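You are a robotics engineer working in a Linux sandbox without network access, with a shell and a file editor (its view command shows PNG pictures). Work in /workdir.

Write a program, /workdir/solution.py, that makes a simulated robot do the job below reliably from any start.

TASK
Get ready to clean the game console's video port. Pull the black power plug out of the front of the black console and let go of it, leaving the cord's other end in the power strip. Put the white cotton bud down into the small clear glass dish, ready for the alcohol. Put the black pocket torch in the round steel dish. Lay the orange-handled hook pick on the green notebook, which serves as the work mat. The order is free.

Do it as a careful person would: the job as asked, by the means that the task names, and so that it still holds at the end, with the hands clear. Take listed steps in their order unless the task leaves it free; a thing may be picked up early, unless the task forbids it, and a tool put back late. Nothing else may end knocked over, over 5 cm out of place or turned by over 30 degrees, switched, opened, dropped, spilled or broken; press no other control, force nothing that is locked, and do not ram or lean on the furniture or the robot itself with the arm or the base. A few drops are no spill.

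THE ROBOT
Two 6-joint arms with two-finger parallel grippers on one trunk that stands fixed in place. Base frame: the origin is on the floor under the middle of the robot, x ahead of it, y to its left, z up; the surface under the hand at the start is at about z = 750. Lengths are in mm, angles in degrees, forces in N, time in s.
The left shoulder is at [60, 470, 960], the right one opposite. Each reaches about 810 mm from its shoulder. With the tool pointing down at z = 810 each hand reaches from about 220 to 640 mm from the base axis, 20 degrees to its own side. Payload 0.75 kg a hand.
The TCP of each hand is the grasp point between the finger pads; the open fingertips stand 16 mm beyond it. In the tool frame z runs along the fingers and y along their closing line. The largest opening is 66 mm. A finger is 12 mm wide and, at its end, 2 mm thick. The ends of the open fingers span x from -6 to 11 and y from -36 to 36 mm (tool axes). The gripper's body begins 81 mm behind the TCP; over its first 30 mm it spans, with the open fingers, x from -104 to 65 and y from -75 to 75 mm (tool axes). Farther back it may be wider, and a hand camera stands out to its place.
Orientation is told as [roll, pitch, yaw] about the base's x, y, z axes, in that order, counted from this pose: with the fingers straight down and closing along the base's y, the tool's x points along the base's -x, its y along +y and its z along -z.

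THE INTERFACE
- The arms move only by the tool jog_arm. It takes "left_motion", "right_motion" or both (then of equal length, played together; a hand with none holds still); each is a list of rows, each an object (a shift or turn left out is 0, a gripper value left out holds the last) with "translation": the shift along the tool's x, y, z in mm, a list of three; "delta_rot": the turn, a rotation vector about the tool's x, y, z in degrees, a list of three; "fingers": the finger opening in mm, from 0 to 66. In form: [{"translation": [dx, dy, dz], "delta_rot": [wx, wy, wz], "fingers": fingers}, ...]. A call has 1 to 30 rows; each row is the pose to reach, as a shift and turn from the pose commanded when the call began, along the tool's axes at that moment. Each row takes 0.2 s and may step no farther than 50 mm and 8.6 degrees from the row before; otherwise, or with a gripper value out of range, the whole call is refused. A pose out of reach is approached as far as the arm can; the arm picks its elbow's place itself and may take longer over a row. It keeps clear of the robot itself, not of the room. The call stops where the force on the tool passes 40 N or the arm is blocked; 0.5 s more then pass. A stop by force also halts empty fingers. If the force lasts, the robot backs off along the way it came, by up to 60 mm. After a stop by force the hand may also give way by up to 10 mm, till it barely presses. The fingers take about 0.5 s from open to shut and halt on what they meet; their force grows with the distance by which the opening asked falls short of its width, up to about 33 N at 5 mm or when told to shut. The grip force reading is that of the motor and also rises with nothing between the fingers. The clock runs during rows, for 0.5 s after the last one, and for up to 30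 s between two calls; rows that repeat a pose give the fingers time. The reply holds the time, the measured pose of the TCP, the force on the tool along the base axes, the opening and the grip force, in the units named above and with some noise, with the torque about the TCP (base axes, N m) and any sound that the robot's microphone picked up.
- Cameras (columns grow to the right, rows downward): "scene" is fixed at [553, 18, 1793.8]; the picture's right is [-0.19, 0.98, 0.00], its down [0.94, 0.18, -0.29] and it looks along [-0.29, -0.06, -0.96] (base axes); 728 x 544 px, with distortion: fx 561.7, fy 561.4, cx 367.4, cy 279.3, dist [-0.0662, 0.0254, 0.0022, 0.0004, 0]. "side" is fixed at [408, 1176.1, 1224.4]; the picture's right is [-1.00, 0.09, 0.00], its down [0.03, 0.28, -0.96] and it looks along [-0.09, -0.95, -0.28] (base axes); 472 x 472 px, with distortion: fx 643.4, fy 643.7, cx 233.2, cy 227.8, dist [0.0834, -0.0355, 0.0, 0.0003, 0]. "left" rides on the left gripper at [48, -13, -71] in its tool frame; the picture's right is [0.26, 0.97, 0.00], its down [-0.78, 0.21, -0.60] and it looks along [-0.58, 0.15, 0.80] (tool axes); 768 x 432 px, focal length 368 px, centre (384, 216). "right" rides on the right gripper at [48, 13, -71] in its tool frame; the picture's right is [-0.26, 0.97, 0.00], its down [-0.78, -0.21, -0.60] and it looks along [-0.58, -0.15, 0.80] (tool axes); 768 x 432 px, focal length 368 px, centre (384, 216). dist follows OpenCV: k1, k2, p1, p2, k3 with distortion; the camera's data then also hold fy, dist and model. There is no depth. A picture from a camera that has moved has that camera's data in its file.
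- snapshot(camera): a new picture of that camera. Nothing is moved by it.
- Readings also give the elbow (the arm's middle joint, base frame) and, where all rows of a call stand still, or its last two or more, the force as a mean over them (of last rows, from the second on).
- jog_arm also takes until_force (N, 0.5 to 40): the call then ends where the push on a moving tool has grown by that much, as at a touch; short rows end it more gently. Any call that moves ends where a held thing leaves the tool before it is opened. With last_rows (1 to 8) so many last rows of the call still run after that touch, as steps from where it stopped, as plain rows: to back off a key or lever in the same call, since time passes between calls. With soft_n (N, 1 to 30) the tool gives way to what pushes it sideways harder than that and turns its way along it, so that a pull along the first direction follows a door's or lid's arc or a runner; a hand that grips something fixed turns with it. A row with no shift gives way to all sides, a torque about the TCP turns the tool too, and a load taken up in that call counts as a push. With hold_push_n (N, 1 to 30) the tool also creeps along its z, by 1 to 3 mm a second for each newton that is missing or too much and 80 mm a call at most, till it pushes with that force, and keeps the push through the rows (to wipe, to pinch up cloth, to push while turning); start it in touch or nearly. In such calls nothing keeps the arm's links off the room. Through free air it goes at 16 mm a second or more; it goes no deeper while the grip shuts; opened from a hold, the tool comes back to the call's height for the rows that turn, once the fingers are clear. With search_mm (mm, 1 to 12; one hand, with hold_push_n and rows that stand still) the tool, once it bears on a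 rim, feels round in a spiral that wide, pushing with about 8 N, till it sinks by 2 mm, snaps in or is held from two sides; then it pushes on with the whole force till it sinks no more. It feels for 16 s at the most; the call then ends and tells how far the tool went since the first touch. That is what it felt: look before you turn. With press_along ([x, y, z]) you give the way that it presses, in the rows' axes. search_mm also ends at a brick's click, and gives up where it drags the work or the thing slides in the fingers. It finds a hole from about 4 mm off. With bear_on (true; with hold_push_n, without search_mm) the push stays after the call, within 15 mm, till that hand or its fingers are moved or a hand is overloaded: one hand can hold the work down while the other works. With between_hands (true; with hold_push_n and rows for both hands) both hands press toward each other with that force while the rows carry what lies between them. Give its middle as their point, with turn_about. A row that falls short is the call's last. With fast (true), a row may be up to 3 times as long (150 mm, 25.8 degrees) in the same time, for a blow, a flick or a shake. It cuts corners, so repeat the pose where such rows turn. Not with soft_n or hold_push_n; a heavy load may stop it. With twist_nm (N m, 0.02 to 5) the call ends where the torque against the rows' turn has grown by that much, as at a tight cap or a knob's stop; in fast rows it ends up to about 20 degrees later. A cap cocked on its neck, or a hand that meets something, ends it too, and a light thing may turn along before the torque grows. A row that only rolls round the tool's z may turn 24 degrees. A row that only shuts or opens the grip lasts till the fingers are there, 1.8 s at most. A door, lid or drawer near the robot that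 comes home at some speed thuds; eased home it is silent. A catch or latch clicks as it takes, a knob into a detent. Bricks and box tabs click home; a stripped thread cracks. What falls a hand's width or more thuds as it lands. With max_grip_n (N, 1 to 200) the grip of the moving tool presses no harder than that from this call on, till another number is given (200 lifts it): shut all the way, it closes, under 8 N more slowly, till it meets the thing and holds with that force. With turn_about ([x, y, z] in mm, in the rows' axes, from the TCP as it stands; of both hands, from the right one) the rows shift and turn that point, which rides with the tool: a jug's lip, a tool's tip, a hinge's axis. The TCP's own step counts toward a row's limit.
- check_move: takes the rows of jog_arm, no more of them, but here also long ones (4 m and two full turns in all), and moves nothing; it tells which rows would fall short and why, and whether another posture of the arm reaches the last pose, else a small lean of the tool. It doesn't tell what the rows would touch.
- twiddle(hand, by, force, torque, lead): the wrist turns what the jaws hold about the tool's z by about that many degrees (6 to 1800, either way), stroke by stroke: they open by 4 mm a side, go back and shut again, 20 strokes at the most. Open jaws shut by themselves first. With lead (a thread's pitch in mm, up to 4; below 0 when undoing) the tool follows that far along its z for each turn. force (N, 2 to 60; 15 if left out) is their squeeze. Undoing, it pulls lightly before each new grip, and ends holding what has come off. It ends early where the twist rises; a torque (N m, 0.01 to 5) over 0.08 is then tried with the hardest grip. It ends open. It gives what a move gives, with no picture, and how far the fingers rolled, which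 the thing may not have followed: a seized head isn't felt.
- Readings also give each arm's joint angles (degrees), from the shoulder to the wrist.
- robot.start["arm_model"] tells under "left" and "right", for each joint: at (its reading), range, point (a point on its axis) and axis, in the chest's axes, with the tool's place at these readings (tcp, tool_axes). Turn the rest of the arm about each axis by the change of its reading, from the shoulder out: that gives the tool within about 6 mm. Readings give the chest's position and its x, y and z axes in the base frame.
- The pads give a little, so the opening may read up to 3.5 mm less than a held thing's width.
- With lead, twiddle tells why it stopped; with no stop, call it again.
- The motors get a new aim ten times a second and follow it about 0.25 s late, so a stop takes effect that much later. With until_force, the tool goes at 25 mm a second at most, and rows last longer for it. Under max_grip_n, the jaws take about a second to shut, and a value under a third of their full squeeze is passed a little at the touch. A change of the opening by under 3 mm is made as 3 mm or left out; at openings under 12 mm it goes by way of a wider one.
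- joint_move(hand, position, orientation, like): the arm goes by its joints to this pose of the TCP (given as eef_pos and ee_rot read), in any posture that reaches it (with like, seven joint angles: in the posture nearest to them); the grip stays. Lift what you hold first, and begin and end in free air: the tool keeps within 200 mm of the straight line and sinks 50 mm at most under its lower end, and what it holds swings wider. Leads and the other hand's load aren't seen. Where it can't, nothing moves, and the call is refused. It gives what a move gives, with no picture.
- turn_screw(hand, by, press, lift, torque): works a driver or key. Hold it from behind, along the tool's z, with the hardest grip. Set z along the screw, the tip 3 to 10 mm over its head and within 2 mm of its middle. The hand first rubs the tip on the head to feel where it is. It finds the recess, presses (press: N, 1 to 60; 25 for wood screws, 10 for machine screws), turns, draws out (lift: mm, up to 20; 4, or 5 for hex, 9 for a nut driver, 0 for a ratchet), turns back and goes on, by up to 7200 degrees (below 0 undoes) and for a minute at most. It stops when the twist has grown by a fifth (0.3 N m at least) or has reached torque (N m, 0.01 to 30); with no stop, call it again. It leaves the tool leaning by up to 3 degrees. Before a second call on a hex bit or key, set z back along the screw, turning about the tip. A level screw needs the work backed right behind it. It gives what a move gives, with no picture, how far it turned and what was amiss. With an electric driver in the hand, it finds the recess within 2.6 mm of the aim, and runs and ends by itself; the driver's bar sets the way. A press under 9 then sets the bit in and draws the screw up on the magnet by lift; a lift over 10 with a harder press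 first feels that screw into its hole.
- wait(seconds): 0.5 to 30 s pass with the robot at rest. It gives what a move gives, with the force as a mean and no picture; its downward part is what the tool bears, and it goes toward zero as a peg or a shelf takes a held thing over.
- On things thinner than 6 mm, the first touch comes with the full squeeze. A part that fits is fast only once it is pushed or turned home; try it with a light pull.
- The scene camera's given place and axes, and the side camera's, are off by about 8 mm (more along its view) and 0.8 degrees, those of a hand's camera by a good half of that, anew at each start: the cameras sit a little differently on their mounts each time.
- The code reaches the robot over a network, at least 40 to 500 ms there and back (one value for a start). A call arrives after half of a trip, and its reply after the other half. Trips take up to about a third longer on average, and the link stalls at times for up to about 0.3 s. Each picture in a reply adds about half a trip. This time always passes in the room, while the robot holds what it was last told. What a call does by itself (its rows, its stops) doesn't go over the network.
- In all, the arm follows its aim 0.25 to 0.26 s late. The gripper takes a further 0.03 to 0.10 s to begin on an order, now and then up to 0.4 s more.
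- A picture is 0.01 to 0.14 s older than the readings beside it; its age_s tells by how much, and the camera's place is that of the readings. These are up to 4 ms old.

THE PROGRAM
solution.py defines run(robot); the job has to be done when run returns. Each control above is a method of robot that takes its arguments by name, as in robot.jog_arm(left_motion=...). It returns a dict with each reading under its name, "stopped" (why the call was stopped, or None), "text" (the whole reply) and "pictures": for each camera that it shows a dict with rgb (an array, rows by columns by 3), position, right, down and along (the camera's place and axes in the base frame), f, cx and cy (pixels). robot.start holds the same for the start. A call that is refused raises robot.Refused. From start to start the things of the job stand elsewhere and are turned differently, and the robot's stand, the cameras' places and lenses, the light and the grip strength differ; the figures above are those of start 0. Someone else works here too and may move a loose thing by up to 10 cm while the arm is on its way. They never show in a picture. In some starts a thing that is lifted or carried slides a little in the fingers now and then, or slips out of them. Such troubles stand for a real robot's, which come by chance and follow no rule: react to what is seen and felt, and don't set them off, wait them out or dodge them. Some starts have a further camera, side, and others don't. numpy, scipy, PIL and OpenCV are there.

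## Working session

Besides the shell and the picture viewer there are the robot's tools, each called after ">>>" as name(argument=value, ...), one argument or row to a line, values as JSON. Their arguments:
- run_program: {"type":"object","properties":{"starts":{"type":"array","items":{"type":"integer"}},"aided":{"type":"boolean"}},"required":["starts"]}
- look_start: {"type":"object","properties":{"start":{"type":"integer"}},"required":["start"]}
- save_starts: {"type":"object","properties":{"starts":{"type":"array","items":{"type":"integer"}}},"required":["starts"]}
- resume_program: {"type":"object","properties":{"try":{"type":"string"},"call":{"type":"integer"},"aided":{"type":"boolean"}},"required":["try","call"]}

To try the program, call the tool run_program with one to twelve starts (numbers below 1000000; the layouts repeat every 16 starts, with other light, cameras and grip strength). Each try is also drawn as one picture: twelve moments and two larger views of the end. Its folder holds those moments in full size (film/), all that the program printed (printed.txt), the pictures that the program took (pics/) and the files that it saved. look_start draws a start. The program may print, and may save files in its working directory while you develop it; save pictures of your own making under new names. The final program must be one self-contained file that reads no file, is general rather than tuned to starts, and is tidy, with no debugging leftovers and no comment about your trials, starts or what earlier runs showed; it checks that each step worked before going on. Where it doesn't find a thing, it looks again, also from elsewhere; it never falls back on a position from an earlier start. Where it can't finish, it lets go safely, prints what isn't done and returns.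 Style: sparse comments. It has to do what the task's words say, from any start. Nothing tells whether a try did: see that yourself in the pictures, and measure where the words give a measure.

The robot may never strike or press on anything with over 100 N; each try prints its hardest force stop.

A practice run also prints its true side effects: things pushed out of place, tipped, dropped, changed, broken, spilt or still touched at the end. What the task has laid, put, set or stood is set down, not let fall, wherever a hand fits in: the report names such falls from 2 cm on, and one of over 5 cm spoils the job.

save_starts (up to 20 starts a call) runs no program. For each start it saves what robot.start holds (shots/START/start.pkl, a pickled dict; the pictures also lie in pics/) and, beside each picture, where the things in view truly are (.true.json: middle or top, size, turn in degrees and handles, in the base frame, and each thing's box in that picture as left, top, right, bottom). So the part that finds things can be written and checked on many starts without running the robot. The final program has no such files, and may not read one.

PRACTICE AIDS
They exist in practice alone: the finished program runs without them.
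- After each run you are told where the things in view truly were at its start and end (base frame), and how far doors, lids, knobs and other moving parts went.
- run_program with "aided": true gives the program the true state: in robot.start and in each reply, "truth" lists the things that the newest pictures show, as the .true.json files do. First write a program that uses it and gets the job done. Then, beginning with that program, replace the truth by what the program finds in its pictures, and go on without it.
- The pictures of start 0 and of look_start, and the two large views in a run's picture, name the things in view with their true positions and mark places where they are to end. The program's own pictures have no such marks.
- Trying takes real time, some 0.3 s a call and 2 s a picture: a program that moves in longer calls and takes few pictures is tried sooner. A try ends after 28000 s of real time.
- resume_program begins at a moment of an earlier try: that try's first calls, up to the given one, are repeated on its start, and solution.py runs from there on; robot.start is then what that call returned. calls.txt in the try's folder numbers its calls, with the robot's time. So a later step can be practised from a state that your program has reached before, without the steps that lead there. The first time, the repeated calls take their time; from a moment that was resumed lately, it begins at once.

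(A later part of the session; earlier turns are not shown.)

>>> run_program(
  starts=[500010,500011,500012,500013,500014,500015],
)

```text
start 500010: the program ran to its end; ended at 516 s after 283 calls; force stops 0; side effects: none; picture: runs/036_start500010/film.png
truly, at the start (base frame, mm): console power plug middle [657.0, -148.0, 779.0], turned -90.0 degrees; cotton bud middle [443.0, 53.0, 752.0], turned 95.0 degrees; small glass dish middle [534.0, -211.0, 767.0], turned 12.0 degrees; pocket torch middle [481.0, -270.0, 760.0], turned -91.0 degrees; steel parts dish middle [329.0, -322.0, 771.0], turned -56.0 degrees; hook pick middle [445.0, -88.0, 758.0], turned -130.0 degrees; notebook middle [306.0, 118.0, 756.0], turned 180.0 degrees; torch button middle [480.0, -285.0, 770.0], slid to -0.0 (shut 0.0, open 2.0); wooden toothpick middle [515.0, -303.0, 753.0], turned 13.0 degrees; console video plug middle [565.0, 47.0, 755.0], turned -140.0 degrees; bottle cap middle [685.0, -372.0, 937.0], turned -102.0 degrees; alcohol bottle middle [685.0, -372.0, 846.0], turned -102.0 degrees; video lead middle [662.0, 201.0, 754.0]; console power cord middle [692.0, -204.0, 763.0]; console power button middle [722.0, -134.0, 807.0], slid to -0.0 (shut 0.0, open 2.0)
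truly, at the end (base frame, mm): console power plug middle [637.0, -171.0, 760.0], turned -72.0 degrees; cotton bud middle [527.0, -201.0, 780.0], turned 109.0 degrees; small glass dish middle [534.0, -211.0, 767.0], turned 12.0 degrees; pocket torch middle [329.0, -321.0, 774.0], turned -91.0 degrees; steel parts dish middle [329.0, -322.0, 771.0], turned -56.0 degrees; hook pick middle [306.0, 122.0, 771.0], turned -100.0 degrees; notebook middle [306.0, 118.0, 756.0], turned 180.0 degrees; torch button middle [329.0, -336.0, 784.0], slid to -0.0 (shut 0.0, open 2.0); left thumb stick middle [557.0, 529.0, 791.0], turned to 0.0 degrees (shut 0.0, open 20.0); left stick dome middle [557.0, 529.0, 778.0], turned to -0.0 degrees (shut 0.0, open 20.0); game controller middle [530.0, 485.0, 764.0], turned -90.0 degrees; link button middle [556.0, 485.0, 779.0], slid to -0.0 (shut 0.0, open 2.0); right thumb stick middle [557.0, 441.0, 791.0], turned to 0.0 degrees (shut 0.0, open 20.0); right stick dome middle [557.0, 441.0, 778.0], turned to -0.0 degrees (shut 0.0, open 20.0); bottle cap middle [685.0, -372.0, 937.0], turned -102.0 degrees; wooden toothpick middle [515.0, -302.0, 751.0], turned 15.0 degrees
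truly, parts that move: torch button slides from 0 (shut) to 2 (open) mm: -0 at the start, -0 to -0 on the way, -0 at the end; console power button slides from 0 (shut) to 2 (open) mm: -0 at the start, -0 to -0 on the way, -0 at the end; left thumb stick turns from 0 (shut) to 20 (open) degrees: 0 at the start, 0 to 0 on the way, 0 at the end; left stick dome turns from 0 (shut) to 20 (open) degrees: -0 at the start, -0 to -0 on the way, -0 at the end; link button slides from 0 (shut) to 2 (open) mm: -0 at the start, -0 to -0 on the way, -0 at the end; right thumb stick turns from 0 (shut) to 20 (open) degrees: 0 at the start, 0 to 0 on the way, 0 at the end; right stick dome turns from 0 (shut) to 20 (open) degrees: -0 at the start, -0 to -0 on the way, -0 at the end; number four button slides from 0 (shut) to 2 (open) mm: -0 at the start, -0 to -0 on the way, -0 at the end

start 500011: the program ran to its end; ended at 484 s after 250 calls; force stops 0; side effects: none; picture: runs/036_start500011/film.png
truly, at the start (base frame, mm): console power plug middle [607.0, -248.0, 779.0], turned -90.0 degrees; cotton bud middle [436.0, -72.0, 752.0], turned -142.0 degrees; small glass dish middle [343.0, -267.0, 767.0], turned -109.0 degrees; pocket torch middle [431.0, -370.0, 760.0], turned -91.0 degrees; steel parts dish middle [297.0, -427.0, 771.0], turned -172.0 degrees; hook pick middle [261.0, -123.0, 758.0], turned 167.0 degrees; notebook middle [334.0, 147.0, 756.0], turned -89.0 degrees; torch button middle [430.0, -385.0, 770.0], slid to -0.0 (shut 0.0, open 2.0); wooden toothpick middle [465.0, -402.0, 753.0], turned 13.0 degrees; console video plug middle [515.0, -53.0, 755.0], turned -140.0 degrees; bottle cap middle [635.0, -472.0, 937.0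], turned -102.0 degrees; alcohol bottle middle [635.0, -472.0, 846.0], turned -102.0 degrees; video lead middle [612.0, 102.0, 754.0]; console power cord middle [642.0, -304.0, 763.0]
truly, at the end (base frame, mm): console power plug middle [584.0, -274.0, 760.0], turned -75.0 degrees; cotton bud middle [350.0, -277.0, 779.0], turned 119.0 degrees; small glass dish middle [343.0, -267.0, 767.0], turned -109.0 degrees; pocket torch middle [297.0, -422.0, 774.0], turned -91.0 degrees; steel parts dish middle [297.0, -427.0, 771.0], turned -172.0 degrees; hook pick middle [330.0, 148.0, 771.0], turned 69.0 degrees; notebook middle [334.0, 147.0, 756.0], turned -90.0 degrees; torch button middle [297.0, -437.0, 784.0], slid to -0.0 (shut 0.0, open 2.0); bottle cap middle [635.0, -472.0, 937.0], turned -102.0 degrees; number three button middle [482.0, 375.0, 779.0], slid to -0.0 (shut 0.0, open 2.0); wooden toothpick middle [471.0, -402.0, 751.0], turned 13.0 degrees; game controller middle [480.0, 385.0, 764.0], turned -90.0 degrees; number four button middle [482.0, 356.0, 779.0], slid to -0.0 (shut 0.0, open 2.0); right thumb stick middle [507.0, 341.0, 791.0], turned to 0.0 degrees (shut 0.0, open 20.0); right stick dome middle [507.0, 341.0, 778.0], turned to -0.0 degrees (shut 0.0, open 20.0); alcohol bottle middle [635.0, -472.0, 846.0], turned -102.0 degrees
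truly, parts that move: torch button slides from 0 (shut) to 2 (open) mm: -0 at the start, -0 to -0 on the way, -0 at the end; number three button slides from 0 (shut) to 2 (open) mm: -0 at the start, -0 to -0 on the way, -0 at the end; number four button slides from 0 (shut) to 2 (open) mm: -0 at the start, -0 to -0 on the way, -0 at the end; right thumb stick turns from 0 (shut) to 20 (open) degrees: 0 at the start, 0 to 0 on the way, 0 at the end; right stick dome turns from 0 (shut) to 20 (open) degrees: -0 at the start, -0 to -0 on the way, -0 at the end; number two button slides from 0 (shut) to 2 (open) mm: -0 at the start, -0 to -0 on the way, -0 at the end; number one button slides from 0 (shut) to 2 (open) mm: -0 at the start, -0 to -0 on the way, -0 at the end; link button slides from 0 (shut) to 2 (open) mm: -0 at the start, -0 to -0 on the way, -0 at the end

start 500012: the program ran to its end; ended at 478 s after 241 calls; force stops 0; side effects: none; picture: runs/036_start500012/film.png
truly, at the start (base frame, mm): console power plug middle [607.0, -198.0, 779.0], turned -90.0 degrees; cotton bud middle [399.0, -42.0, 752.0], turned -148.0 degrees; small glass dish middle [422.0, -188.0, 767.0], turned 46.0 degrees; pocket torch middle [431.0, -320.0, 760.0], turned -91.0 degrees; steel parts dish middle [324.0, -443.0, 771.0], turned -3.0 degrees; hook pick middle [254.0, -110.0, 758.0], turned 47.0 degrees; notebook middle [303.0, 201.0, 756.0], turned 9.0 degrees; torch button middle [430.0, -335.0, 770.0], slid to -0.0 (shut 0.0, open 2.0); bottle cap middle [635.0, -422.0, 937.0], turned -102.0 degrees; wooden toothpick middle [465.0, -352.0, 753.0], turned 13.0 degrees; console video plug middle [515.0, -3.0, 755.0], turned -140.0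 degrees; alcohol bottle middle [635.0, -422.0, 846.0], turned -102.0 degrees
truly, at the end (base frame, mm): console power plug middle [586.0, -220.0, 760.0], turned -77.0 degrees; cotton bud middle [431.0, -196.0, 779.0], turned 130.0 degrees; small glass dish middle [422.0, -188.0, 767.0], turned 46.0 degrees; pocket torch middle [324.0, -437.0, 774.0], turned -111.0 degrees; steel parts dish middle [324.0, -443.0, 771.0], turned -3.0 degrees; hook pick middle [303.0, 203.0, 771.0], turned 71.0 degrees; notebook middle [303.0, 201.0, 756.0], turned 9.0 degrees; torch button middle [319.0, -450.0, 784.0], slid to -0.0 (shut 0.0, open 2.0); left thumb stick middle [507.0, 479.0, 791.0], turned to 0.0 degrees (shut 0.0, open 20.0); number two button middle [482.0, 445.0, 779.0], slid to -0.0 (shut 0.0, open 2.0); number three button middle [482.0, 426.0, 779.0], slid to -0.0 (shut 0.0, open 2.0); number four button middle [482.0, 407.0, 779.0], slid to -0.0 (shut 0.0, open 2.0); link button middle [506.0, 435.0, 779.0], slid to -0.0 (shut 0.0, open 2.0); game controller middle [480.0, 435.0, 764.0], turned -90.0 degrees; right thumb stick middle [507.0, 391.0, 791.0], turned to 0.0 degrees (shut 0.0, open 20.0); bottle cap middle [635.0, -422.0, 937.0], turned -102.0 degrees
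truly, parts that move: torch button slides from 0 (shut) to 2 (open) mm: -0 at the start, -0 to -0 on the way, -0 at the end; left thumb stick turns from 0 (shut) to 20 (open) degrees: 0 at the start, 0 to 0 on the way, 0 at the end; number one button slides from 0 (shut) to 2 (open) mm: -0 at the start, -0 to -0 on the way, -0 at the end; number two button slides from 0 (shut) to 2 (open) mm: -0 at the start, -0 to -0 on the way, -0 at the end; left stick dome turns from 0 (shut) to 20 (open) degrees: 0 at the start, 0 to 0 on the way, 0 at the end; number three button slides from 0 (shut) to 2 (open) mm: -0 at the start, -0 to -0 on the way, -0 at the end; number four button slides from 0 (shut) to 2 (open) mm: -0 at the start, -0 to -0 on the way, -0 at the end; link button slides from 0 (shut) to 2 (open) mm: -0 at the start, -0 to -0 on the way, -0 at the end

start 500013: the program ran to its end; ended at 605 s after 297 calls; force stops 1, the hardest at 40 N; side effects: none; picture: runs/036_start500013/film.png
truly, at the start (base frame, mm): console power plug middle [657.0, -148.0, 779.0], turned -90.0 degrees; cotton bud middle [407.0, -134.0, 752.0], turned 86.0 degrees; small glass dish middle [514.0, -124.0, 767.0], turned -159.0 degrees; pocket torch middle [481.0, -270.0, 760.0], turned -91.0 degrees; steel parts dish middle [368.0, -329.0, 771.0], turned 87.0 degrees; hook pick middle [362.0, 5.0, 758.0], turned -24.0 degrees; notebook middle [354.0, 210.0, 756.0], turned -82.0 degrees; torch button middle [480.0, -285.0, 770.0], slid to -0.0 (shut 0.0, open 2.0); console video plug middle [565.0, 47.0, 755.0], turned -140.0 degrees; wooden toothpick middle [515.0, -302.0, 753.0], turned 13.0 degrees; bottle cap middle [685.0, -372.0,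 937.0], turned -102.0 degrees; alcohol bottle middle [685.0, -372.0, 846.0], turned -102.0 degrees; video lead middle [662.0, 202.0, 754.0]; console power cord middle [692.0, -204.0, 763.0]; console power button middle [722.0, -134.0, 807.0], slid to -0.0 (shut 0.0, open 2.0)
truly, at the end (base frame, mm): console power plug middle [632.0, -171.0, 760.0], turned -73.0 degrees; cotton bud middle [525.0, -129.0, 779.0], turned -31.0 degrees; small glass dish middle [514.0, -124.0, 767.0], turned -159.0 degrees; pocket torch middle [372.0, -323.0, 774.0], turned -88.0 degrees; steel parts dish middle [368.0, -329.0, 771.0], turned 87.0 degrees; hook pick middle [354.0, 209.0, 771.0], turned 11.0 degrees; notebook middle [354.0, 210.0, 756.0], turned -82.0 degrees; torch button middle [372.0, -338.0, 784.0], slid to -0.0 (shut 0.0, open 2.0); left thumb stick middle [557.0, 529.0, 791.0], turned to 0.0 degrees (shut 0.0, open 20.0); game controller middle [530.0, 485.0, 764.0], turned -90.0 degrees; right thumb stick middle [557.0, 441.0, 791.0], turned to 0.0 degrees (shut 0.0, open 20.0); bottle cap middle [685.0, -372.0, 937.0], turned -102.0 degrees; wooden toothpick middle [518.0, -302.0, 751.0], turned 13.0 degrees; small usb plug middle [626.0, 398.0, 754.0], turned 175.0 degrees; flowered mug middle [559.0, -820.0, 802.0], turned -131.0 degrees; alcohol bottle middle [685.0, -372.0, 846.0], turned -102.0 degrees
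truly, parts that move: torch button slides from 0 (shut) to 2 (open) mm: -0 at the start, -0 to -0 on the way, -0 at the end; console power button slides from 0 (shut) to 2 (open) mm: -0 at the start, -0 to -0 on the way, -0 at the end; left thumb stick turns from 0 (shut) to 20 (open) degrees: 0 at the start, 0 to 0 on the way, 0 at the end; right thumb stick turns from 0 (shut) to 20 (open) degrees: 0 at the start, 0 to 0 on the way, 0 at the end; number four button slides from 0 (shut) to 2 (open) mm: -0 at the start, -0 to -0 on the way, -0 at the end; number three button slides from 0 (shut) to 2 (open) mm: -0 at the start, -0 to -0 on the way, -0 at the end; right stick dome turns from 0 (shut) to 20 (open) degrees: -0 at the start, -0 to -0 on the way, -0 at the end; number two button slides from 0 (shut) to 2 (open) mm: -0 at the start, -0 to -0 on the way, -0 at the end

start 500014: the program ran to its end; ended at 508 s after 241 calls; force stops 1, the hardest at 40 N; side effects: none; picture: runs/036_start500014/film.png
truly, at the start (base frame, mm): console power plug middle [607.0, -98.0, 779.0], turned -90.0 degrees; cotton bud middle [349.0, 60.0, 752.0], turned -109.0 degrees; small glass dish middle [490.0, -59.0, 767.0], turned -76.0 degrees; pocket torch middle [431.0, -220.0, 760.0], turned -91.0 degrees; steel parts dish middle [285.0, -336.0, 771.0], turned 77.0 degrees; hook pick middle [274.0, 20.0, 758.0], turned -57.0 degrees; notebook middle [313.0, 237.0, 756.0], turned 175.0 degrees; torch button middle [430.0, -235.0, 770.0], slid to -0.0 (shut 0.0, open 2.0); bottle cap middle [635.0, -322.0, 937.0], turned -102.0 degrees; wooden toothpick middle [465.0, -253.0, 753.0], turned 13.0 degrees; console video plug middle [515.0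, 97.0, 755.0], turned -140.0 degrees; alcohol bottle middle [635.0, -322.0, 846.0], turned -102.0 degrees; console power cord middle [642.0, -154.0, 763.0]; console power button middle [672.0, -84.0, 807.0], slid to -0.0 (shut 0.0, open 2.0); video lead middle [612.0, 251.0, 754.0]; power strip switch middle [722.0, -225.0, 783.0], turned to 12.0 degrees (shut -12.0, open 12.0)
truly, at the end (base frame, mm): console power plug middle [587.0, -119.0, 760.0], turned -79.0 degrees; cotton bud middle [501.0, -64.0, 779.0], turned -29.0 degrees; small glass dish middle [490.0, -59.0, 767.0], turned -76.0 degrees; pocket torch middle [285.0, -330.0, 774.0], turned -91.0 degrees; steel parts dish middle [285.0, -336.0, 771.0], turned 78.0 degrees; hook pick middle [311.0, 237.0, 771.0], turned -90.0 degrees; notebook middle [313.0, 237.0, 756.0], turned 175.0 degrees; number two button middle [482.0, 544.0, 779.0], slid to -0.0 (shut 0.0, open 2.0); number three button middle [482.0, 525.0, 779.0], slid to -0.0 (shut 0.0, open 2.0); number one button middle [482.0, 563.0, 779.0], slid to -0.0 (shut 0.0, open 2.0); number four button middle [482.0, 506.0, 779.0], slid to -0.0 (shut 0.0, open 2.0); left thumb stick middle [507.0, 579.0, 791.0], turned to 0.0 degrees (shut 0.0, open 20.0); right thumb stick middle [507.0, 491.0, 791.0], turned to 0.0 degrees (shut 0.0, open 20.0); link button middle [506.0, 535.0, 779.0], slid to -0.0 (shut 0.0, open 2.0); game controller middle [480.0, 535.0, 764.0], turned -90.0 degrees; left stick dome middle [507.0, 579.0, 778.0], turned to 0.0 degrees (shut 0.0, open 20.0)
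truly, parts that move: torch button slides from 0 (shut) to 2 (open) mm: -0 at the start, -0 to -0 on the way, -0 at the end; console power button slides from 0 (shut) to 2 (open) mm: -0 at the start, -0 to -0 on the way, -0 at the end; power strip switch turns from -12 (shut) to 12 (open) degrees: 12 at the start, 12 to 12 on the way, 12 at the end; number two button slides from 0 (shut) to 2 (open) mm: -0 at the start, -0 to -0 on the way, -0 at the end; number three button slides from 0 (shut) to 2 (open) mm: -0 at the start, -0 to -0 on the way, -0 at the end; number one button slides from 0 (shut) to 2 (open) mm: -0 at the start, -0 to -0 on the way, -0 at the end; number four button slides from 0 (shut) to 2 (open) mm: -0 at the start, -0 to -0 on the way, -0 at the end; left thumb stick turns from 0 (shut) to 20 (open) degrees: 0 at the start, 0 to 0 on the way, 0 at the end

start 500015: the program ran to its end; ended at 480 s after 245 calls; force stops 0; side effects: none; picture: runs/036_start500015/film.png
truly, at the start (base frame, mm): console power plug middle [657.0, -98.0, 779.0], turned -90.0 degrees; cotton bud middle [473.0, 40.0, 752.0], turned 170.0 degrees; small glass dish middle [375.0, -77.0, 767.0], turned -118.0 degrees; pocket torch middle [481.0, -220.0, 760.0], turned -91.0 degrees; steel parts dish middle [329.0, -323.0, 771.0], turned -56.0 degrees; hook pick middle [309.0, -74.0, 758.0], turned 91.0 degrees; notebook middle [333.0, 165.0, 756.0], turned 2.0 degrees; torch button middle [480.0, -235.0, 770.0], slid to -0.0 (shut 0.0, open 2.0); bottle cap middle [685.0, -322.0, 937.0], turned -102.0 degrees; wooden toothpick middle [515.0, -253.0, 753.0], turned 13.0 degrees; alcohol bottle middle [685.0, -322.0, 846.0],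 turned -102.0 degrees; console video plug middle [565.0, 97.0, 755.0], turned -140.0 degrees; console power cord middle [692.0, -154.0, 763.0]; console power button middle [722.0, -84.0, 807.0], slid to -0.0 (shut 0.0, open 2.0); power strip switch middle [772.0, -225.0, 783.0], turned to 12.0 degrees (shut -12.0, open 12.0); blue case lid middle [745.0, -456.0, 763.0], turned to -0.0 degrees (shut 0.0, open 178.0)
truly, at the end (base frame, mm): console power plug middle [633.0, -119.0, 760.0], turned -73.0 degrees; cotton bud middle [370.0, -88.0, 779.0], turned -101.0 degrees; small glass dish middle [375.0, -77.0, 767.0], turned -118.0 degrees; pocket torch middle [331.0, -317.0, 774.0], turned -90.0 degrees; steel parts dish middle [329.0, -323.0, 771.0], turned -56.0 degrees; hook pick middle [334.0, 161.0, 771.0], turned 80.0 degrees; notebook middle [333.0, 165.0, 756.0], turned 2.0 degrees; number two button middle [532.0, 544.0, 779.0], slid to -0.0 (shut 0.0, open 2.0); number three button middle [532.0, 525.0, 779.0], slid to -0.0 (shut 0.0, open 2.0); number one button middle [532.0, 563.0, 779.0], slid to -0.0 (shut 0.0, open 2.0); left thumb stick middle [557.0, 579.0, 791.0], turned to 0.0 degrees (shut 0.0, open 20.0); right thumb stick middle [557.0, 491.0, 791.0], turned to 0.0 degrees (shut 0.0, open 20.0); game controller middle [530.0, 535.0, 764.0], turned -90.0 degrees; link button middle [556.0, 535.0, 779.0], slid to -0.0 (shut 0.0, open 2.0); left stick dome middle [557.0, 579.0, 778.0], turned to 0.0 degrees (shut 0.0, open 20.0); right stick dome middle [557.0, 491.0, 778.0], turned to 0.0 degrees (shut 0.0, open 20.0)
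truly, parts that move: torch button slides from 0 (shut) to 2 (open) mm: -0 at the start, -0 to -0 on the way, -0 at the end; console power button slides from 0 (shut) to 2 (open) mm: -0 at the start, -0 to -0 on the way, -0 at the end; power strip switch turns from -12 (shut) to 12 (open) degrees: 12 at the start, 12 to 12 on the way, 12 at the end; blue case lid turns from 0 (shut) to 178 (open) degrees: -0 at the start, -0 to -0 on the way, -0 at the end; number two button slides from 0 (shut) to 2 (open) mm: -0 at the start, -0 to -0 on the way, -0 at the end; number three button slides from 0 (shut) to 2 (open) mm: -0 at the start, -0 to -0 on the way, -0 at the end; number one button slides from 0 (shut) to 2 (open) mm: -0 at the start, -0 to -0 on the way, -0 at the end; number four button slides from 0 (shut) to 2 (open) mm: -0 at the start, -0 to -0 on the way, -0 at the end
```

View /workdir/runs/036_start500013/film.png

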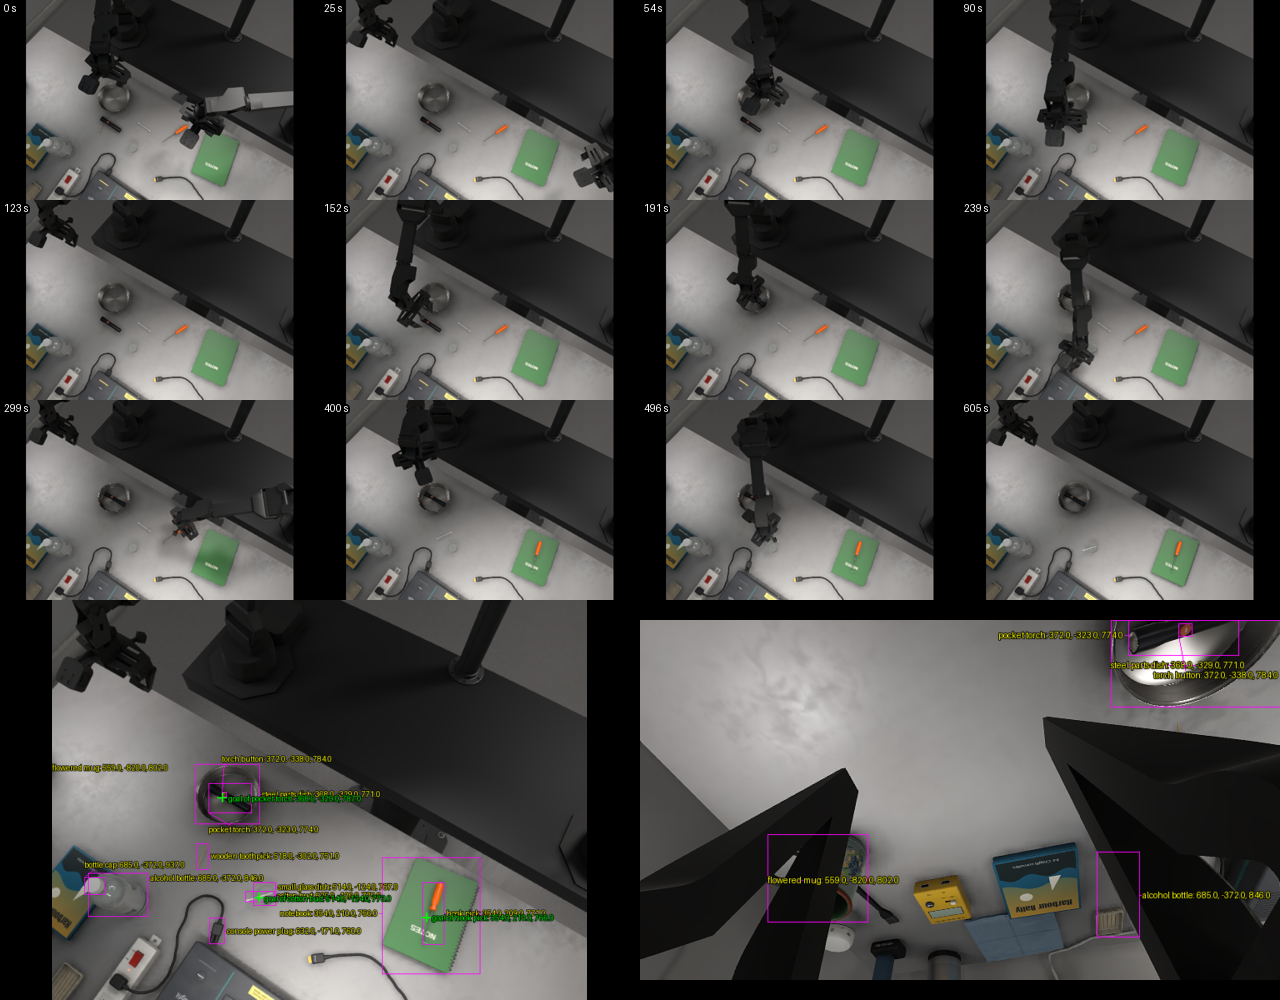

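```bash
cd /workdir; cat > dev/seq.py <<'E'
import sys,glob,re
for d in sorted(glob.glob('runs/03[56]_*')):
    rows=[l.split() for l in open(d+'/calls.txt')]
    s=''.join({'jog_arm':'.','snapshot':'S','joint_move':'J'}.get(r[3],'?') for r in rows)
    runs=[(m.start()+1,len(m.group())) for m in re.finditer(r'[.J]{10,}',s)]
    print(d[-6:], 'printed',len(open(d+'/printed.txt').read()), 'J', [i+1 for i,c in enumerate(s) if c=='J'][2:], 'blocks', runs)
E
python dev/seq.py
```

```text
500000 printed 0 J [125] blocks [(76, 16), (93, 18), (116, 25), (155, 31), (195, 16), (212, 15)]
500001 printed 0 J [121] blocks [(73, 15), (89, 18), (112, 25), (145, 34), (188, 16), (205, 15)]
500002 printed 0 J [] blocks [(72, 16), (89, 17), (111, 24), (142, 39), (185, 33), (228, 14), (243, 13)]
500003 printed 0 J [117] blocks [(68, 16), (85, 18), (108, 26), (140, 37), (181, 32), (223, 16), (240, 12)]
500004 printed 0 J [] blocks [(67, 15), (83, 18), (106, 23), (137, 33), (180, 19), (223, 17), (241, 14)]
500005 printed 0 J [117] blocks [(67, 16), (84, 19), (108, 25), (141, 33), (185, 16), (202, 12)]
500006 printed 0 J [] blocks [(88, 16), (105, 19), (129, 23), (167, 38), (215, 16), (232, 12)]
500007 printed 0 J [222, 254] blocks [(85, 14), (100, 19), (126, 21), (157, 37), (205, 20), (240, 17), (272, 15), (288, 12)]
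500008 printed 0 J [197] blocks [(66, 14), (81, 19), (105, 20), (133, 33), (176, 25), (211, 17), (229, 12)]
500009 printed 0 J [] blocks [(67, 16), (84, 17), (106, 23), (137, 32), (177, 15), (193, 16)]
500010 printed 0 J [] blocks [(67, 16), (84, 17), (106, 21), (139, 34), (182, 41), (227, 15), (243, 12)]
500011 printed 0 J [] blocks [(64, 15), (80, 18), (103, 21), (145, 15), (161, 22), (193, 17), (211, 12)]
500012 printed 0 J [] blocks [(74, 15), (90, 18), (113, 23), (145, 30), (185, 17), (203, 12)]
500013 printed 0 J [115, 199, 225] blocks [(67, 14), (82, 19), (106, 24), (138, 34), (182, 15), (211, 16), (242, 14), (257, 12)]
500014 printed 0 J [118] blocks [(68, 16), (85, 19), (109, 26), (143, 31), (182, 15), (198, 15)]
500015 printed 0 J [] blocks [(68, 16), (85, 19), (109, 24), (141, 36), (186, 16), (203, 15)]
```

```bash
cd /workdir; cp solution.py dev/final_solution.py; md5sum solution.py; p(){ echo "== $1"; sed -n "$2,$3p" runs/*_start$1/calls.txt | awk '{printf "%s:%s%s ", $1,$2,($4=="snapshot"?"S":($4=="joint_move"?"J":""))} END{print ""}'; }; p 500007 203 260; p 500008 174 212; p 500013 180 230; p 500010 180 228; p 500004 178 224; p 500002 183 229; p 500003 179 224
```

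```text
1f634f01be565ed3e0808d0549608edf  solution.py
== 500007
203:384.2 204:384.4S 205:386.9 206:388.4 207:389.9 208:391.4 209:392.9 210:394.0 211:395.1 212:396.3 213:397.4 214:398.5 215:399.4 216:401.5 217:404.1 218:405.4 219:406.5 220:407.8 221:410.1 222:411.1J 223:415.8 224:420.5 225:420.7S 226:424.7 227:424.8S 228:430.5 229:433.4 230:433.6S 231:436.6 232:436.8S 233:442.5 234:447.3 235:451.6 236:451.8S 237:454.3 238:455.8 239:456.0S 240:458.5 241:460.0 242:461.5 243:463.0 244:464.5 245:465.6 246:466.7 247:467.8 248:468.9 249:470.0 250:470.9 251:473.0 252:475.6 253:477.4 254:478.3J 255:483.1 256:484.2 257:484.4S 258:487.5 259:487.8S 260:491.7 
== 500008
174:318.6 175:318.7S 176:321.1 177:322.6 178:324.1 179:325.6 180:327.1 181:328.2 182:329.2 183:330.3 184:331.4 185:332.5 186:333.6 187:334.7 188:335.9 189:336.8 190:338.8 191:340.1 192:341.2 193:342.3 194:344.6 195:345.5 196:346.7 197:347.6J 198:352.3 199:353.8 200:358.3 201:358.5S 202:361.4 203:361.5S 204:366.8 205:371.4 206:373.5 207:373.7S 208:377.6 209:379.1 210:379.3S 211:381.5 212:383.4 
== 500013
180:362.7 181:363.1S 182:365.8 183:367.4 184:369.0 185:370.8 186:372.4 187:373.6 188:374.9 189:376.1 190:377.3 191:378.5 192:379.6 193:381.8 194:384.5 195:385.6 196:389.9 197:390.2S 198:393.6 199:394.6J 200:399.5 201:401.1 202:401.5S 203:405.6 204:405.9S 205:411.7 206:413.7 207:414.0S 208:416.8 209:418.4 210:418.7S 211:421.2 212:422.9 213:424.7 214:426.3 215:428.0 216:429.2 217:430.4 218:431.6 219:432.9 220:434.1 221:435.1 222:437.4 223:440.0 224:442.4 225:443.5J 226:448.1 227:448.5S 228:452.8 229:453.1S 230:457.1 
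== 500010
180:337.9 181:338.1S 182:340.5 183:342.0 184:343.4 185:344.9 186:346.4 187:347.5 188:348.5 189:349.6 190:350.7 191:351.7 192:352.8 193:353.7 194:355.7 195:358.2 196:359.2 197:361.7 198:362.8 199:364.2 200:365.9 201:367.4 202:368.8 203:370.3 204:371.3 205:372.4 206:373.4 207:374.5 208:375.6 209:376.6 210:377.7 211:378.8 212:379.8 213:380.7 214:382.6 215:383.9 216:385.1 217:387.3 218:389.4 219:394.0 220:395.9 221:400.6 222:402.0 223:402.1S 224:405.2 225:406.9 226:407.0S 227:409.3 228:410.8 
== 500004
178:331.6 179:331.7S 180:333.9 181:335.4 182:336.8 183:338.3 184:339.6 185:340.6 186:341.7 187:342.8 188:343.8 189:344.7 190:346.8 191:348.0 192:349.6 193:350.9 194:352.9 195:353.9 196:358.5 197:359.8 198:363.9 199:364.0S 200:367.7 201:367.9S 202:374.1 203:378.7 204:380.6 205:380.8S 206:384.6 207:386.1 208:386.3S 209:388.1 210:392.8 211:394.1 212:398.1 213:398.3S 214:402.0 215:402.2S 216:408.6 217:413.3 218:415.2 219:415.4S 220:419.4 221:420.9 222:421.0S 223:423.7 224:425.1 
== 500002
183:318.1 184:318.2S 185:320.4 186:321.8 187:323.2 188:324.4 189:325.9 190:326.9 191:327.9 192:329.0 193:330.0 194:331.0 195:332.1 196:332.9 197:334.9 198:337.1 199:338.0 200:340.8 201:343.1 202:344.5 203:345.9 204:347.4 205:348.8 206:349.9 207:350.9 208:351.9 209:352.9 210:354.0 211:355.0 212:355.9 213:357.4 214:359.0 215:360.2 216:362.3 217:367.0 218:367.1S 219:370.1 220:370.2S 221:375.7 222:380.3 223:382.2 224:382.3S 225:386.3 226:387.8 227:387.9S 228:390.5 229:391.9 
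== 500003
179:307.8 180:308.0S 181:309.9 182:311.3 183:312.8 184:314.2 185:315.6 186:316.7 187:317.7 188:318.8 189:319.8 190:320.6 191:322.7 192:324.9 193:325.8 194:330.4 195:332.4 196:333.9 197:335.3 198:336.8 199:338.2 200:339.2 201:340.3 202:341.3 203:342.4 204:343.4 205:344.4 206:345.3 207:347.3 208:348.4 209:349.6 210:351.7 211:356.4 212:357.2 213:357.3S 214:360.1 215:360.3S 216:365.8 217:370.4 218:372.5 219:372.6S 220:375.8 221:377.2 222:377.4S 223:380.0 224:381.4 
```

```bash
cd /workdir; cat > dev/pm.py <<'E'
import sys,glob,cv2,numpy as np
rows_out=[]
for spec in sys.argv[1:]:
    s,a,b=spec.split(':')
    d=glob.glob(f'runs/*_start{s}')[-1]
    calls=[int(l.split()[0]) for l in open(d+'/calls.txt') if 'snapshot' in l]
    pics=[p for p in sorted(glob.glob(d+'/pics/*.png')) if not p.split('/')[-1].startswith('000')]
    assert len(calls)==len(pics),(len(calls),len(pics))
    for c,p in zip(calls,pics):
        if int(a)<=c<=int(b):
            im=cv2.resize(cv2.imread(p),(512,288),interpolation=cv2.INTER_AREA)
            cv2.putText(im,f'{s} #{c} {p.split("_")[-1][:-4]}',(5,18),0,0.6,(0,0,255),2)
            rows_out.append(im)
while len(rows_out)%3: rows_out.append(np.zeros_like(rows_out[0]))
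cv2.imwrite('dev/pm.png',np.vstack([np.hstack(rows_out[i:i+3]) for i in range(0,len(rows_out),3)]))
E
python dev/pm.py 500007:200:275
```

```text
(no output)
```

View /workdir/dev/pm.png

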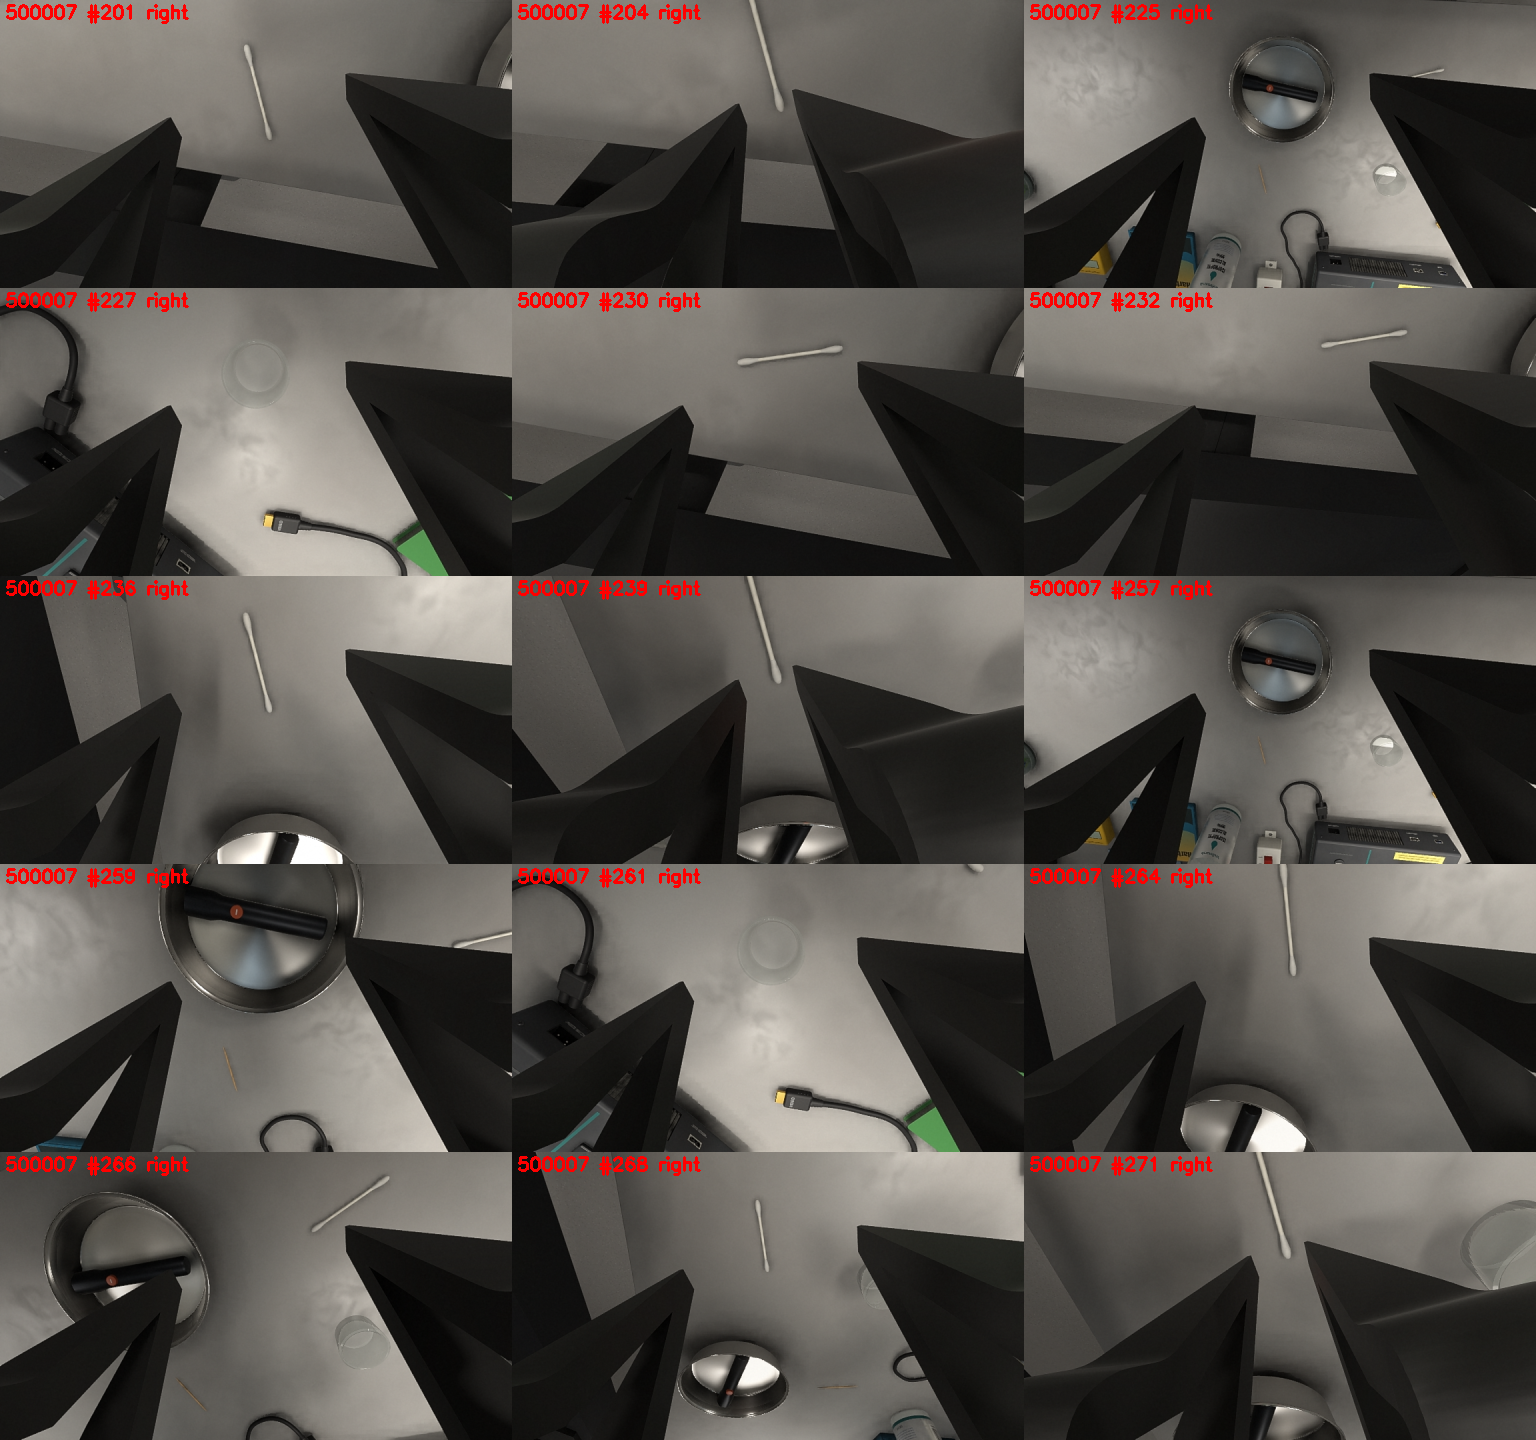

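```bash
cd /workdir; cat > solution.py <<'E'
def run(robot):
    s = robot.start
    print("stopped:", s.get("stopped"))
    for k in ("time_s", "right_eef_pos", "right_ee_rot", "right_wrist_force", "right_finger_gap", "right_joint angles", "left_eef_pos", "left_finger_gap", "left_wrist_force"):
        print(k, s.get(k))
    print([l for l in s.get("text", "").splitlines() if "ound" in l or "top" in l])
E
python dev/pm.py 500008:172:212 500013:180:232
```

```text
(no output)
```

>>> resume_program(
  try="035_start500008",
  call=191,
)

```text
start 500008: the program ran to its end; ended at 340 s after 0 calls; force stops 0; side effects: bud is still touched; picture: runs/037_start500008/film.png
truly, at the start (base frame, mm): console power plug middle [657.0, -198.0, 779.0], turned -90.0 degrees; cotton bud middle [408.0, 14.0, 752.0], turned -46.0 degrees; small glass dish middle [473.0, -194.0, 767.0], turned 61.0 degrees; pocket torch middle [481.0, -320.0, 760.0], turned -91.0 degrees; steel parts dish middle [352.0, -347.0, 771.0], turned 14.0 degrees; hook pick middle [388.0, -90.0, 758.0], turned 4.0 degrees; notebook middle [341.0, 225.0, 756.0], turned 15.0 degrees; torch button middle [480.0, -335.0, 770.0], slid to -0.0 (shut 0.0, open 2.0); console video plug middle [565.0, -3.0, 755.0], turned -140.0 degrees; wooden toothpick middle [515.0, -352.0, 753.0], turned 13.0 degrees; bottle cap middle [685.0, -422.0, 937.0], turned -102.0 degrees; video lead middle [662.0, 152.0, 754.0]; alcohol bottle middle [685.0, -422.0, 846.0], turned -102.0 degrees; right thumb stick middle [557.0, 391.0, 791.0], turned to 0.0 degrees (shut 0.0, open 20.0); console power cord middle [692.0, -254.0, 763.0]; right stick dome middle [557.0, 391.0, 778.0], turned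 to 0.0 degrees (shut 0.0, open 20.0)
truly, at the end (base frame, mm): console power plug middle [637.0, -228.0, 760.0], turned -80.0 degrees; cotton bud middle [408.0, 14.0, 752.0], turned -46.0 degrees; small glass dish middle [473.0, -194.0, 767.0], turned 61.0 degrees; pocket torch middle [352.0, -340.0, 774.0], turned -90.0 degrees; steel parts dish middle [352.0, -347.0, 771.0], turned 14.0 degrees; hook pick middle [340.0, 226.0, 771.0], turned 101.0 degrees; notebook middle [341.0, 225.0, 756.0], turned 15.0 degrees; console video plug middle [565.0, -3.0, 755.0], turned -140.0 degrees; video lead middle [662.0, 152.0, 754.0]; number one button middle [532.0, 464.0, 779.0], slid to -0.0 (shut 0.0, open 2.0); left thumb stick middle [557.0, 479.0, 791.0], turned to 0.0 degrees (shut 0.0, open 20.0); number two button middle [532.0, 445.0, 779.0], slid to -0.0 (shut 0.0, open 2.0); number three button middle [532.0, 426.0, 779.0], slid to -0.0 (shut 0.0, open 2.0); left stick dome middle [557.0, 479.0, 778.0], turned to 0.0 degrees (shut 0.0, open 20.0); number four button middle [532.0, 407.0, 779.0], slid to -0.0 (shut 0.0, open 2.0); game controller middle [530.0, 435.0, 764.0], turned -90.0 degrees
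truly, parts that move: torch button slides from 0 (shut) to 2 (open) mm: -0 at the start, -0 to -0 on the way, -0 at the end; right thumb stick turns from 0 (shut) to 20 (open) degrees: 0 at the start, 0 to 0 on the way, 0 at the end; right stick dome turns from 0 (shut) to 20 (open) degrees: 0 at the start, 0 to 0 on the way, 0 at the end; number one button slides from 0 (shut) to 2 (open) mm: -0 at the start, -0 to -0 on the way, -0 at the end; left thumb stick turns from 0 (shut) to 20 (open) degrees: 0 at the start, 0 to 0 on the way, 0 at the end; number two button slides from 0 (shut) to 2 (open) mm: -0 at the start, -0 to -0 on the way, -0 at the end; number three button slides from 0 (shut) to 2 (open) mm: -0 at the start, -0 to -0 on the way, -0 at the end; left stick dome turns from 0 (shut) to 20 (open) degrees: 0 at the start, 0 to 0 on the way, 0 at the end
stopped: None
time_s 340.1
right_eef_pos [420.7, 7.1, 768.9]
right_ee_rot [2.7, -1.9, -46.2]
right_wrist_force [12.9, 18.4, 3.9]
right_finger_gap 6.1
right_joint angles [53.7, 65.0, 0.0, 37.4, -2.4, 75.3, 100.4]
left_eef_pos [331.6, 538.1, 1022.3]
left_finger_gap 66.0
left_wrist_force [5.0, 1.3, -0.6]
[]
```

>>> resume_program(
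  try="035_start500008",
  call=194,
)

```text
start 500008: the program ran to its end; ended at 345 s after 0 calls; force stops 0; side effects: none; picture: runs/038_start500008/film.png
truly, at the start (base frame, mm): console power plug middle [657.0, -198.0, 779.0], turned -90.0 degrees; cotton bud middle [408.0, 14.0, 752.0], turned -46.0 degrees; small glass dish middle [473.0, -194.0, 767.0], turned 61.0 degrees; pocket torch middle [481.0, -320.0, 760.0], turned -91.0 degrees; steel parts dish middle [352.0, -347.0, 771.0], turned 14.0 degrees; hook pick middle [388.0, -90.0, 758.0], turned 4.0 degrees; notebook middle [341.0, 225.0, 756.0], turned 15.0 degrees; torch button middle [480.0, -335.0, 770.0], slid to -0.0 (shut 0.0, open 2.0); console video plug middle [565.0, -3.0, 755.0], turned -140.0 degrees; wooden toothpick middle [515.0, -352.0, 753.0], turned 13.0 degrees; bottle cap middle [685.0, -422.0, 937.0], turned -102.0 degrees; video lead middle [662.0, 152.0, 754.0]; alcohol bottle middle [685.0, -422.0, 846.0], turned -102.0 degrees; right thumb stick middle [557.0, 391.0, 791.0], turned to 0.0 degrees (shut 0.0, open 20.0); console power cord middle [692.0, -254.0, 763.0]; right stick dome middle [557.0, 391.0, 778.0], turned to 0.0 degrees (shut 0.0, open 20.0)
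truly, at the end (base frame, mm): console power plug middle [637.0, -228.0, 760.0], turned -80.0 degrees; cotton bud middle [406.0, 12.0, 752.0], turned -46.0 degrees; small glass dish middle [473.0, -194.0, 767.0], turned 61.0 degrees; pocket torch middle [352.0, -340.0, 774.0], turned -90.0 degrees; steel parts dish middle [352.0, -347.0, 771.0], turned 14.0 degrees; hook pick middle [340.0, 226.0, 771.0], turned 101.0 degrees; notebook middle [341.0, 225.0, 756.0], turned 15.0 degrees; console video plug middle [565.0, -3.0, 755.0], turned -140.0 degrees; video lead middle [662.0, 152.0, 754.0]; number one button middle [532.0, 464.0, 779.0], slid to -0.0 (shut 0.0, open 2.0); left thumb stick middle [557.0, 479.0, 791.0], turned to 0.0 degrees (shut 0.0, open 20.0); number two button middle [532.0, 445.0, 779.0], slid to -0.0 (shut 0.0, open 2.0); number three button middle [532.0, 426.0, 779.0], slid to -0.0 (shut 0.0, open 2.0); left stick dome middle [557.0, 479.0, 778.0], turned to 0.0 degrees (shut 0.0, open 20.0); number four button middle [532.0, 407.0, 779.0], slid to -0.0 (shut 0.0, open 2.0); game controller middle [530.0, 435.0, 764.0], turned -90.0 degrees
truly, parts that move: torch button slides from 0 (shut) to 2 (open) mm: -0 at the start, -0 to -0 on the way, -0 at the end; right thumb stick turns from 0 (shut) to 20 (open) degrees: 0 at the start, 0 to 0 on the way, 0 at the end; right stick dome turns from 0 (shut) to 20 (open) degrees: 0 at the start, 0 to 0 on the way, 0 at the end; number one button slides from 0 (shut) to 2 (open) mm: -0 at the start, -0 to -0 on the way, -0 at the end; left thumb stick turns from 0 (shut) to 20 (open) degrees: 0 at the start, 0 to 0 on the way, 0 at the end; number two button slides from 0 (shut) to 2 (open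) mm: -0 at the start, -0 to -0 on the way, -0 at the end; number three button slides from 0 (shut) to 2 (open) mm: -0 at the start, -0 to -0 on the way, -0 at the end; left stick dome turns from 0 (shut) to 20 (open) degrees: 0 at the start, 0 to 0 on the way, 0 at the end
stopped: None
time_s 344.6
right_eef_pos [419.2, 5.0, 813.4]
right_ee_rot [1.6, -2.1, -46.4]
right_wrist_force [-2.3, -3.4, -9.6]
right_finger_gap 12.4
right_joint angles [53.7, 62.1, 0.0, 34.5, -2.4, 82.2, 100.3]
left_eef_pos [331.6, 538.1, 1022.5]
left_finger_gap 66.0
left_wrist_force [4.5, 1.2, -0.5]
[]
```

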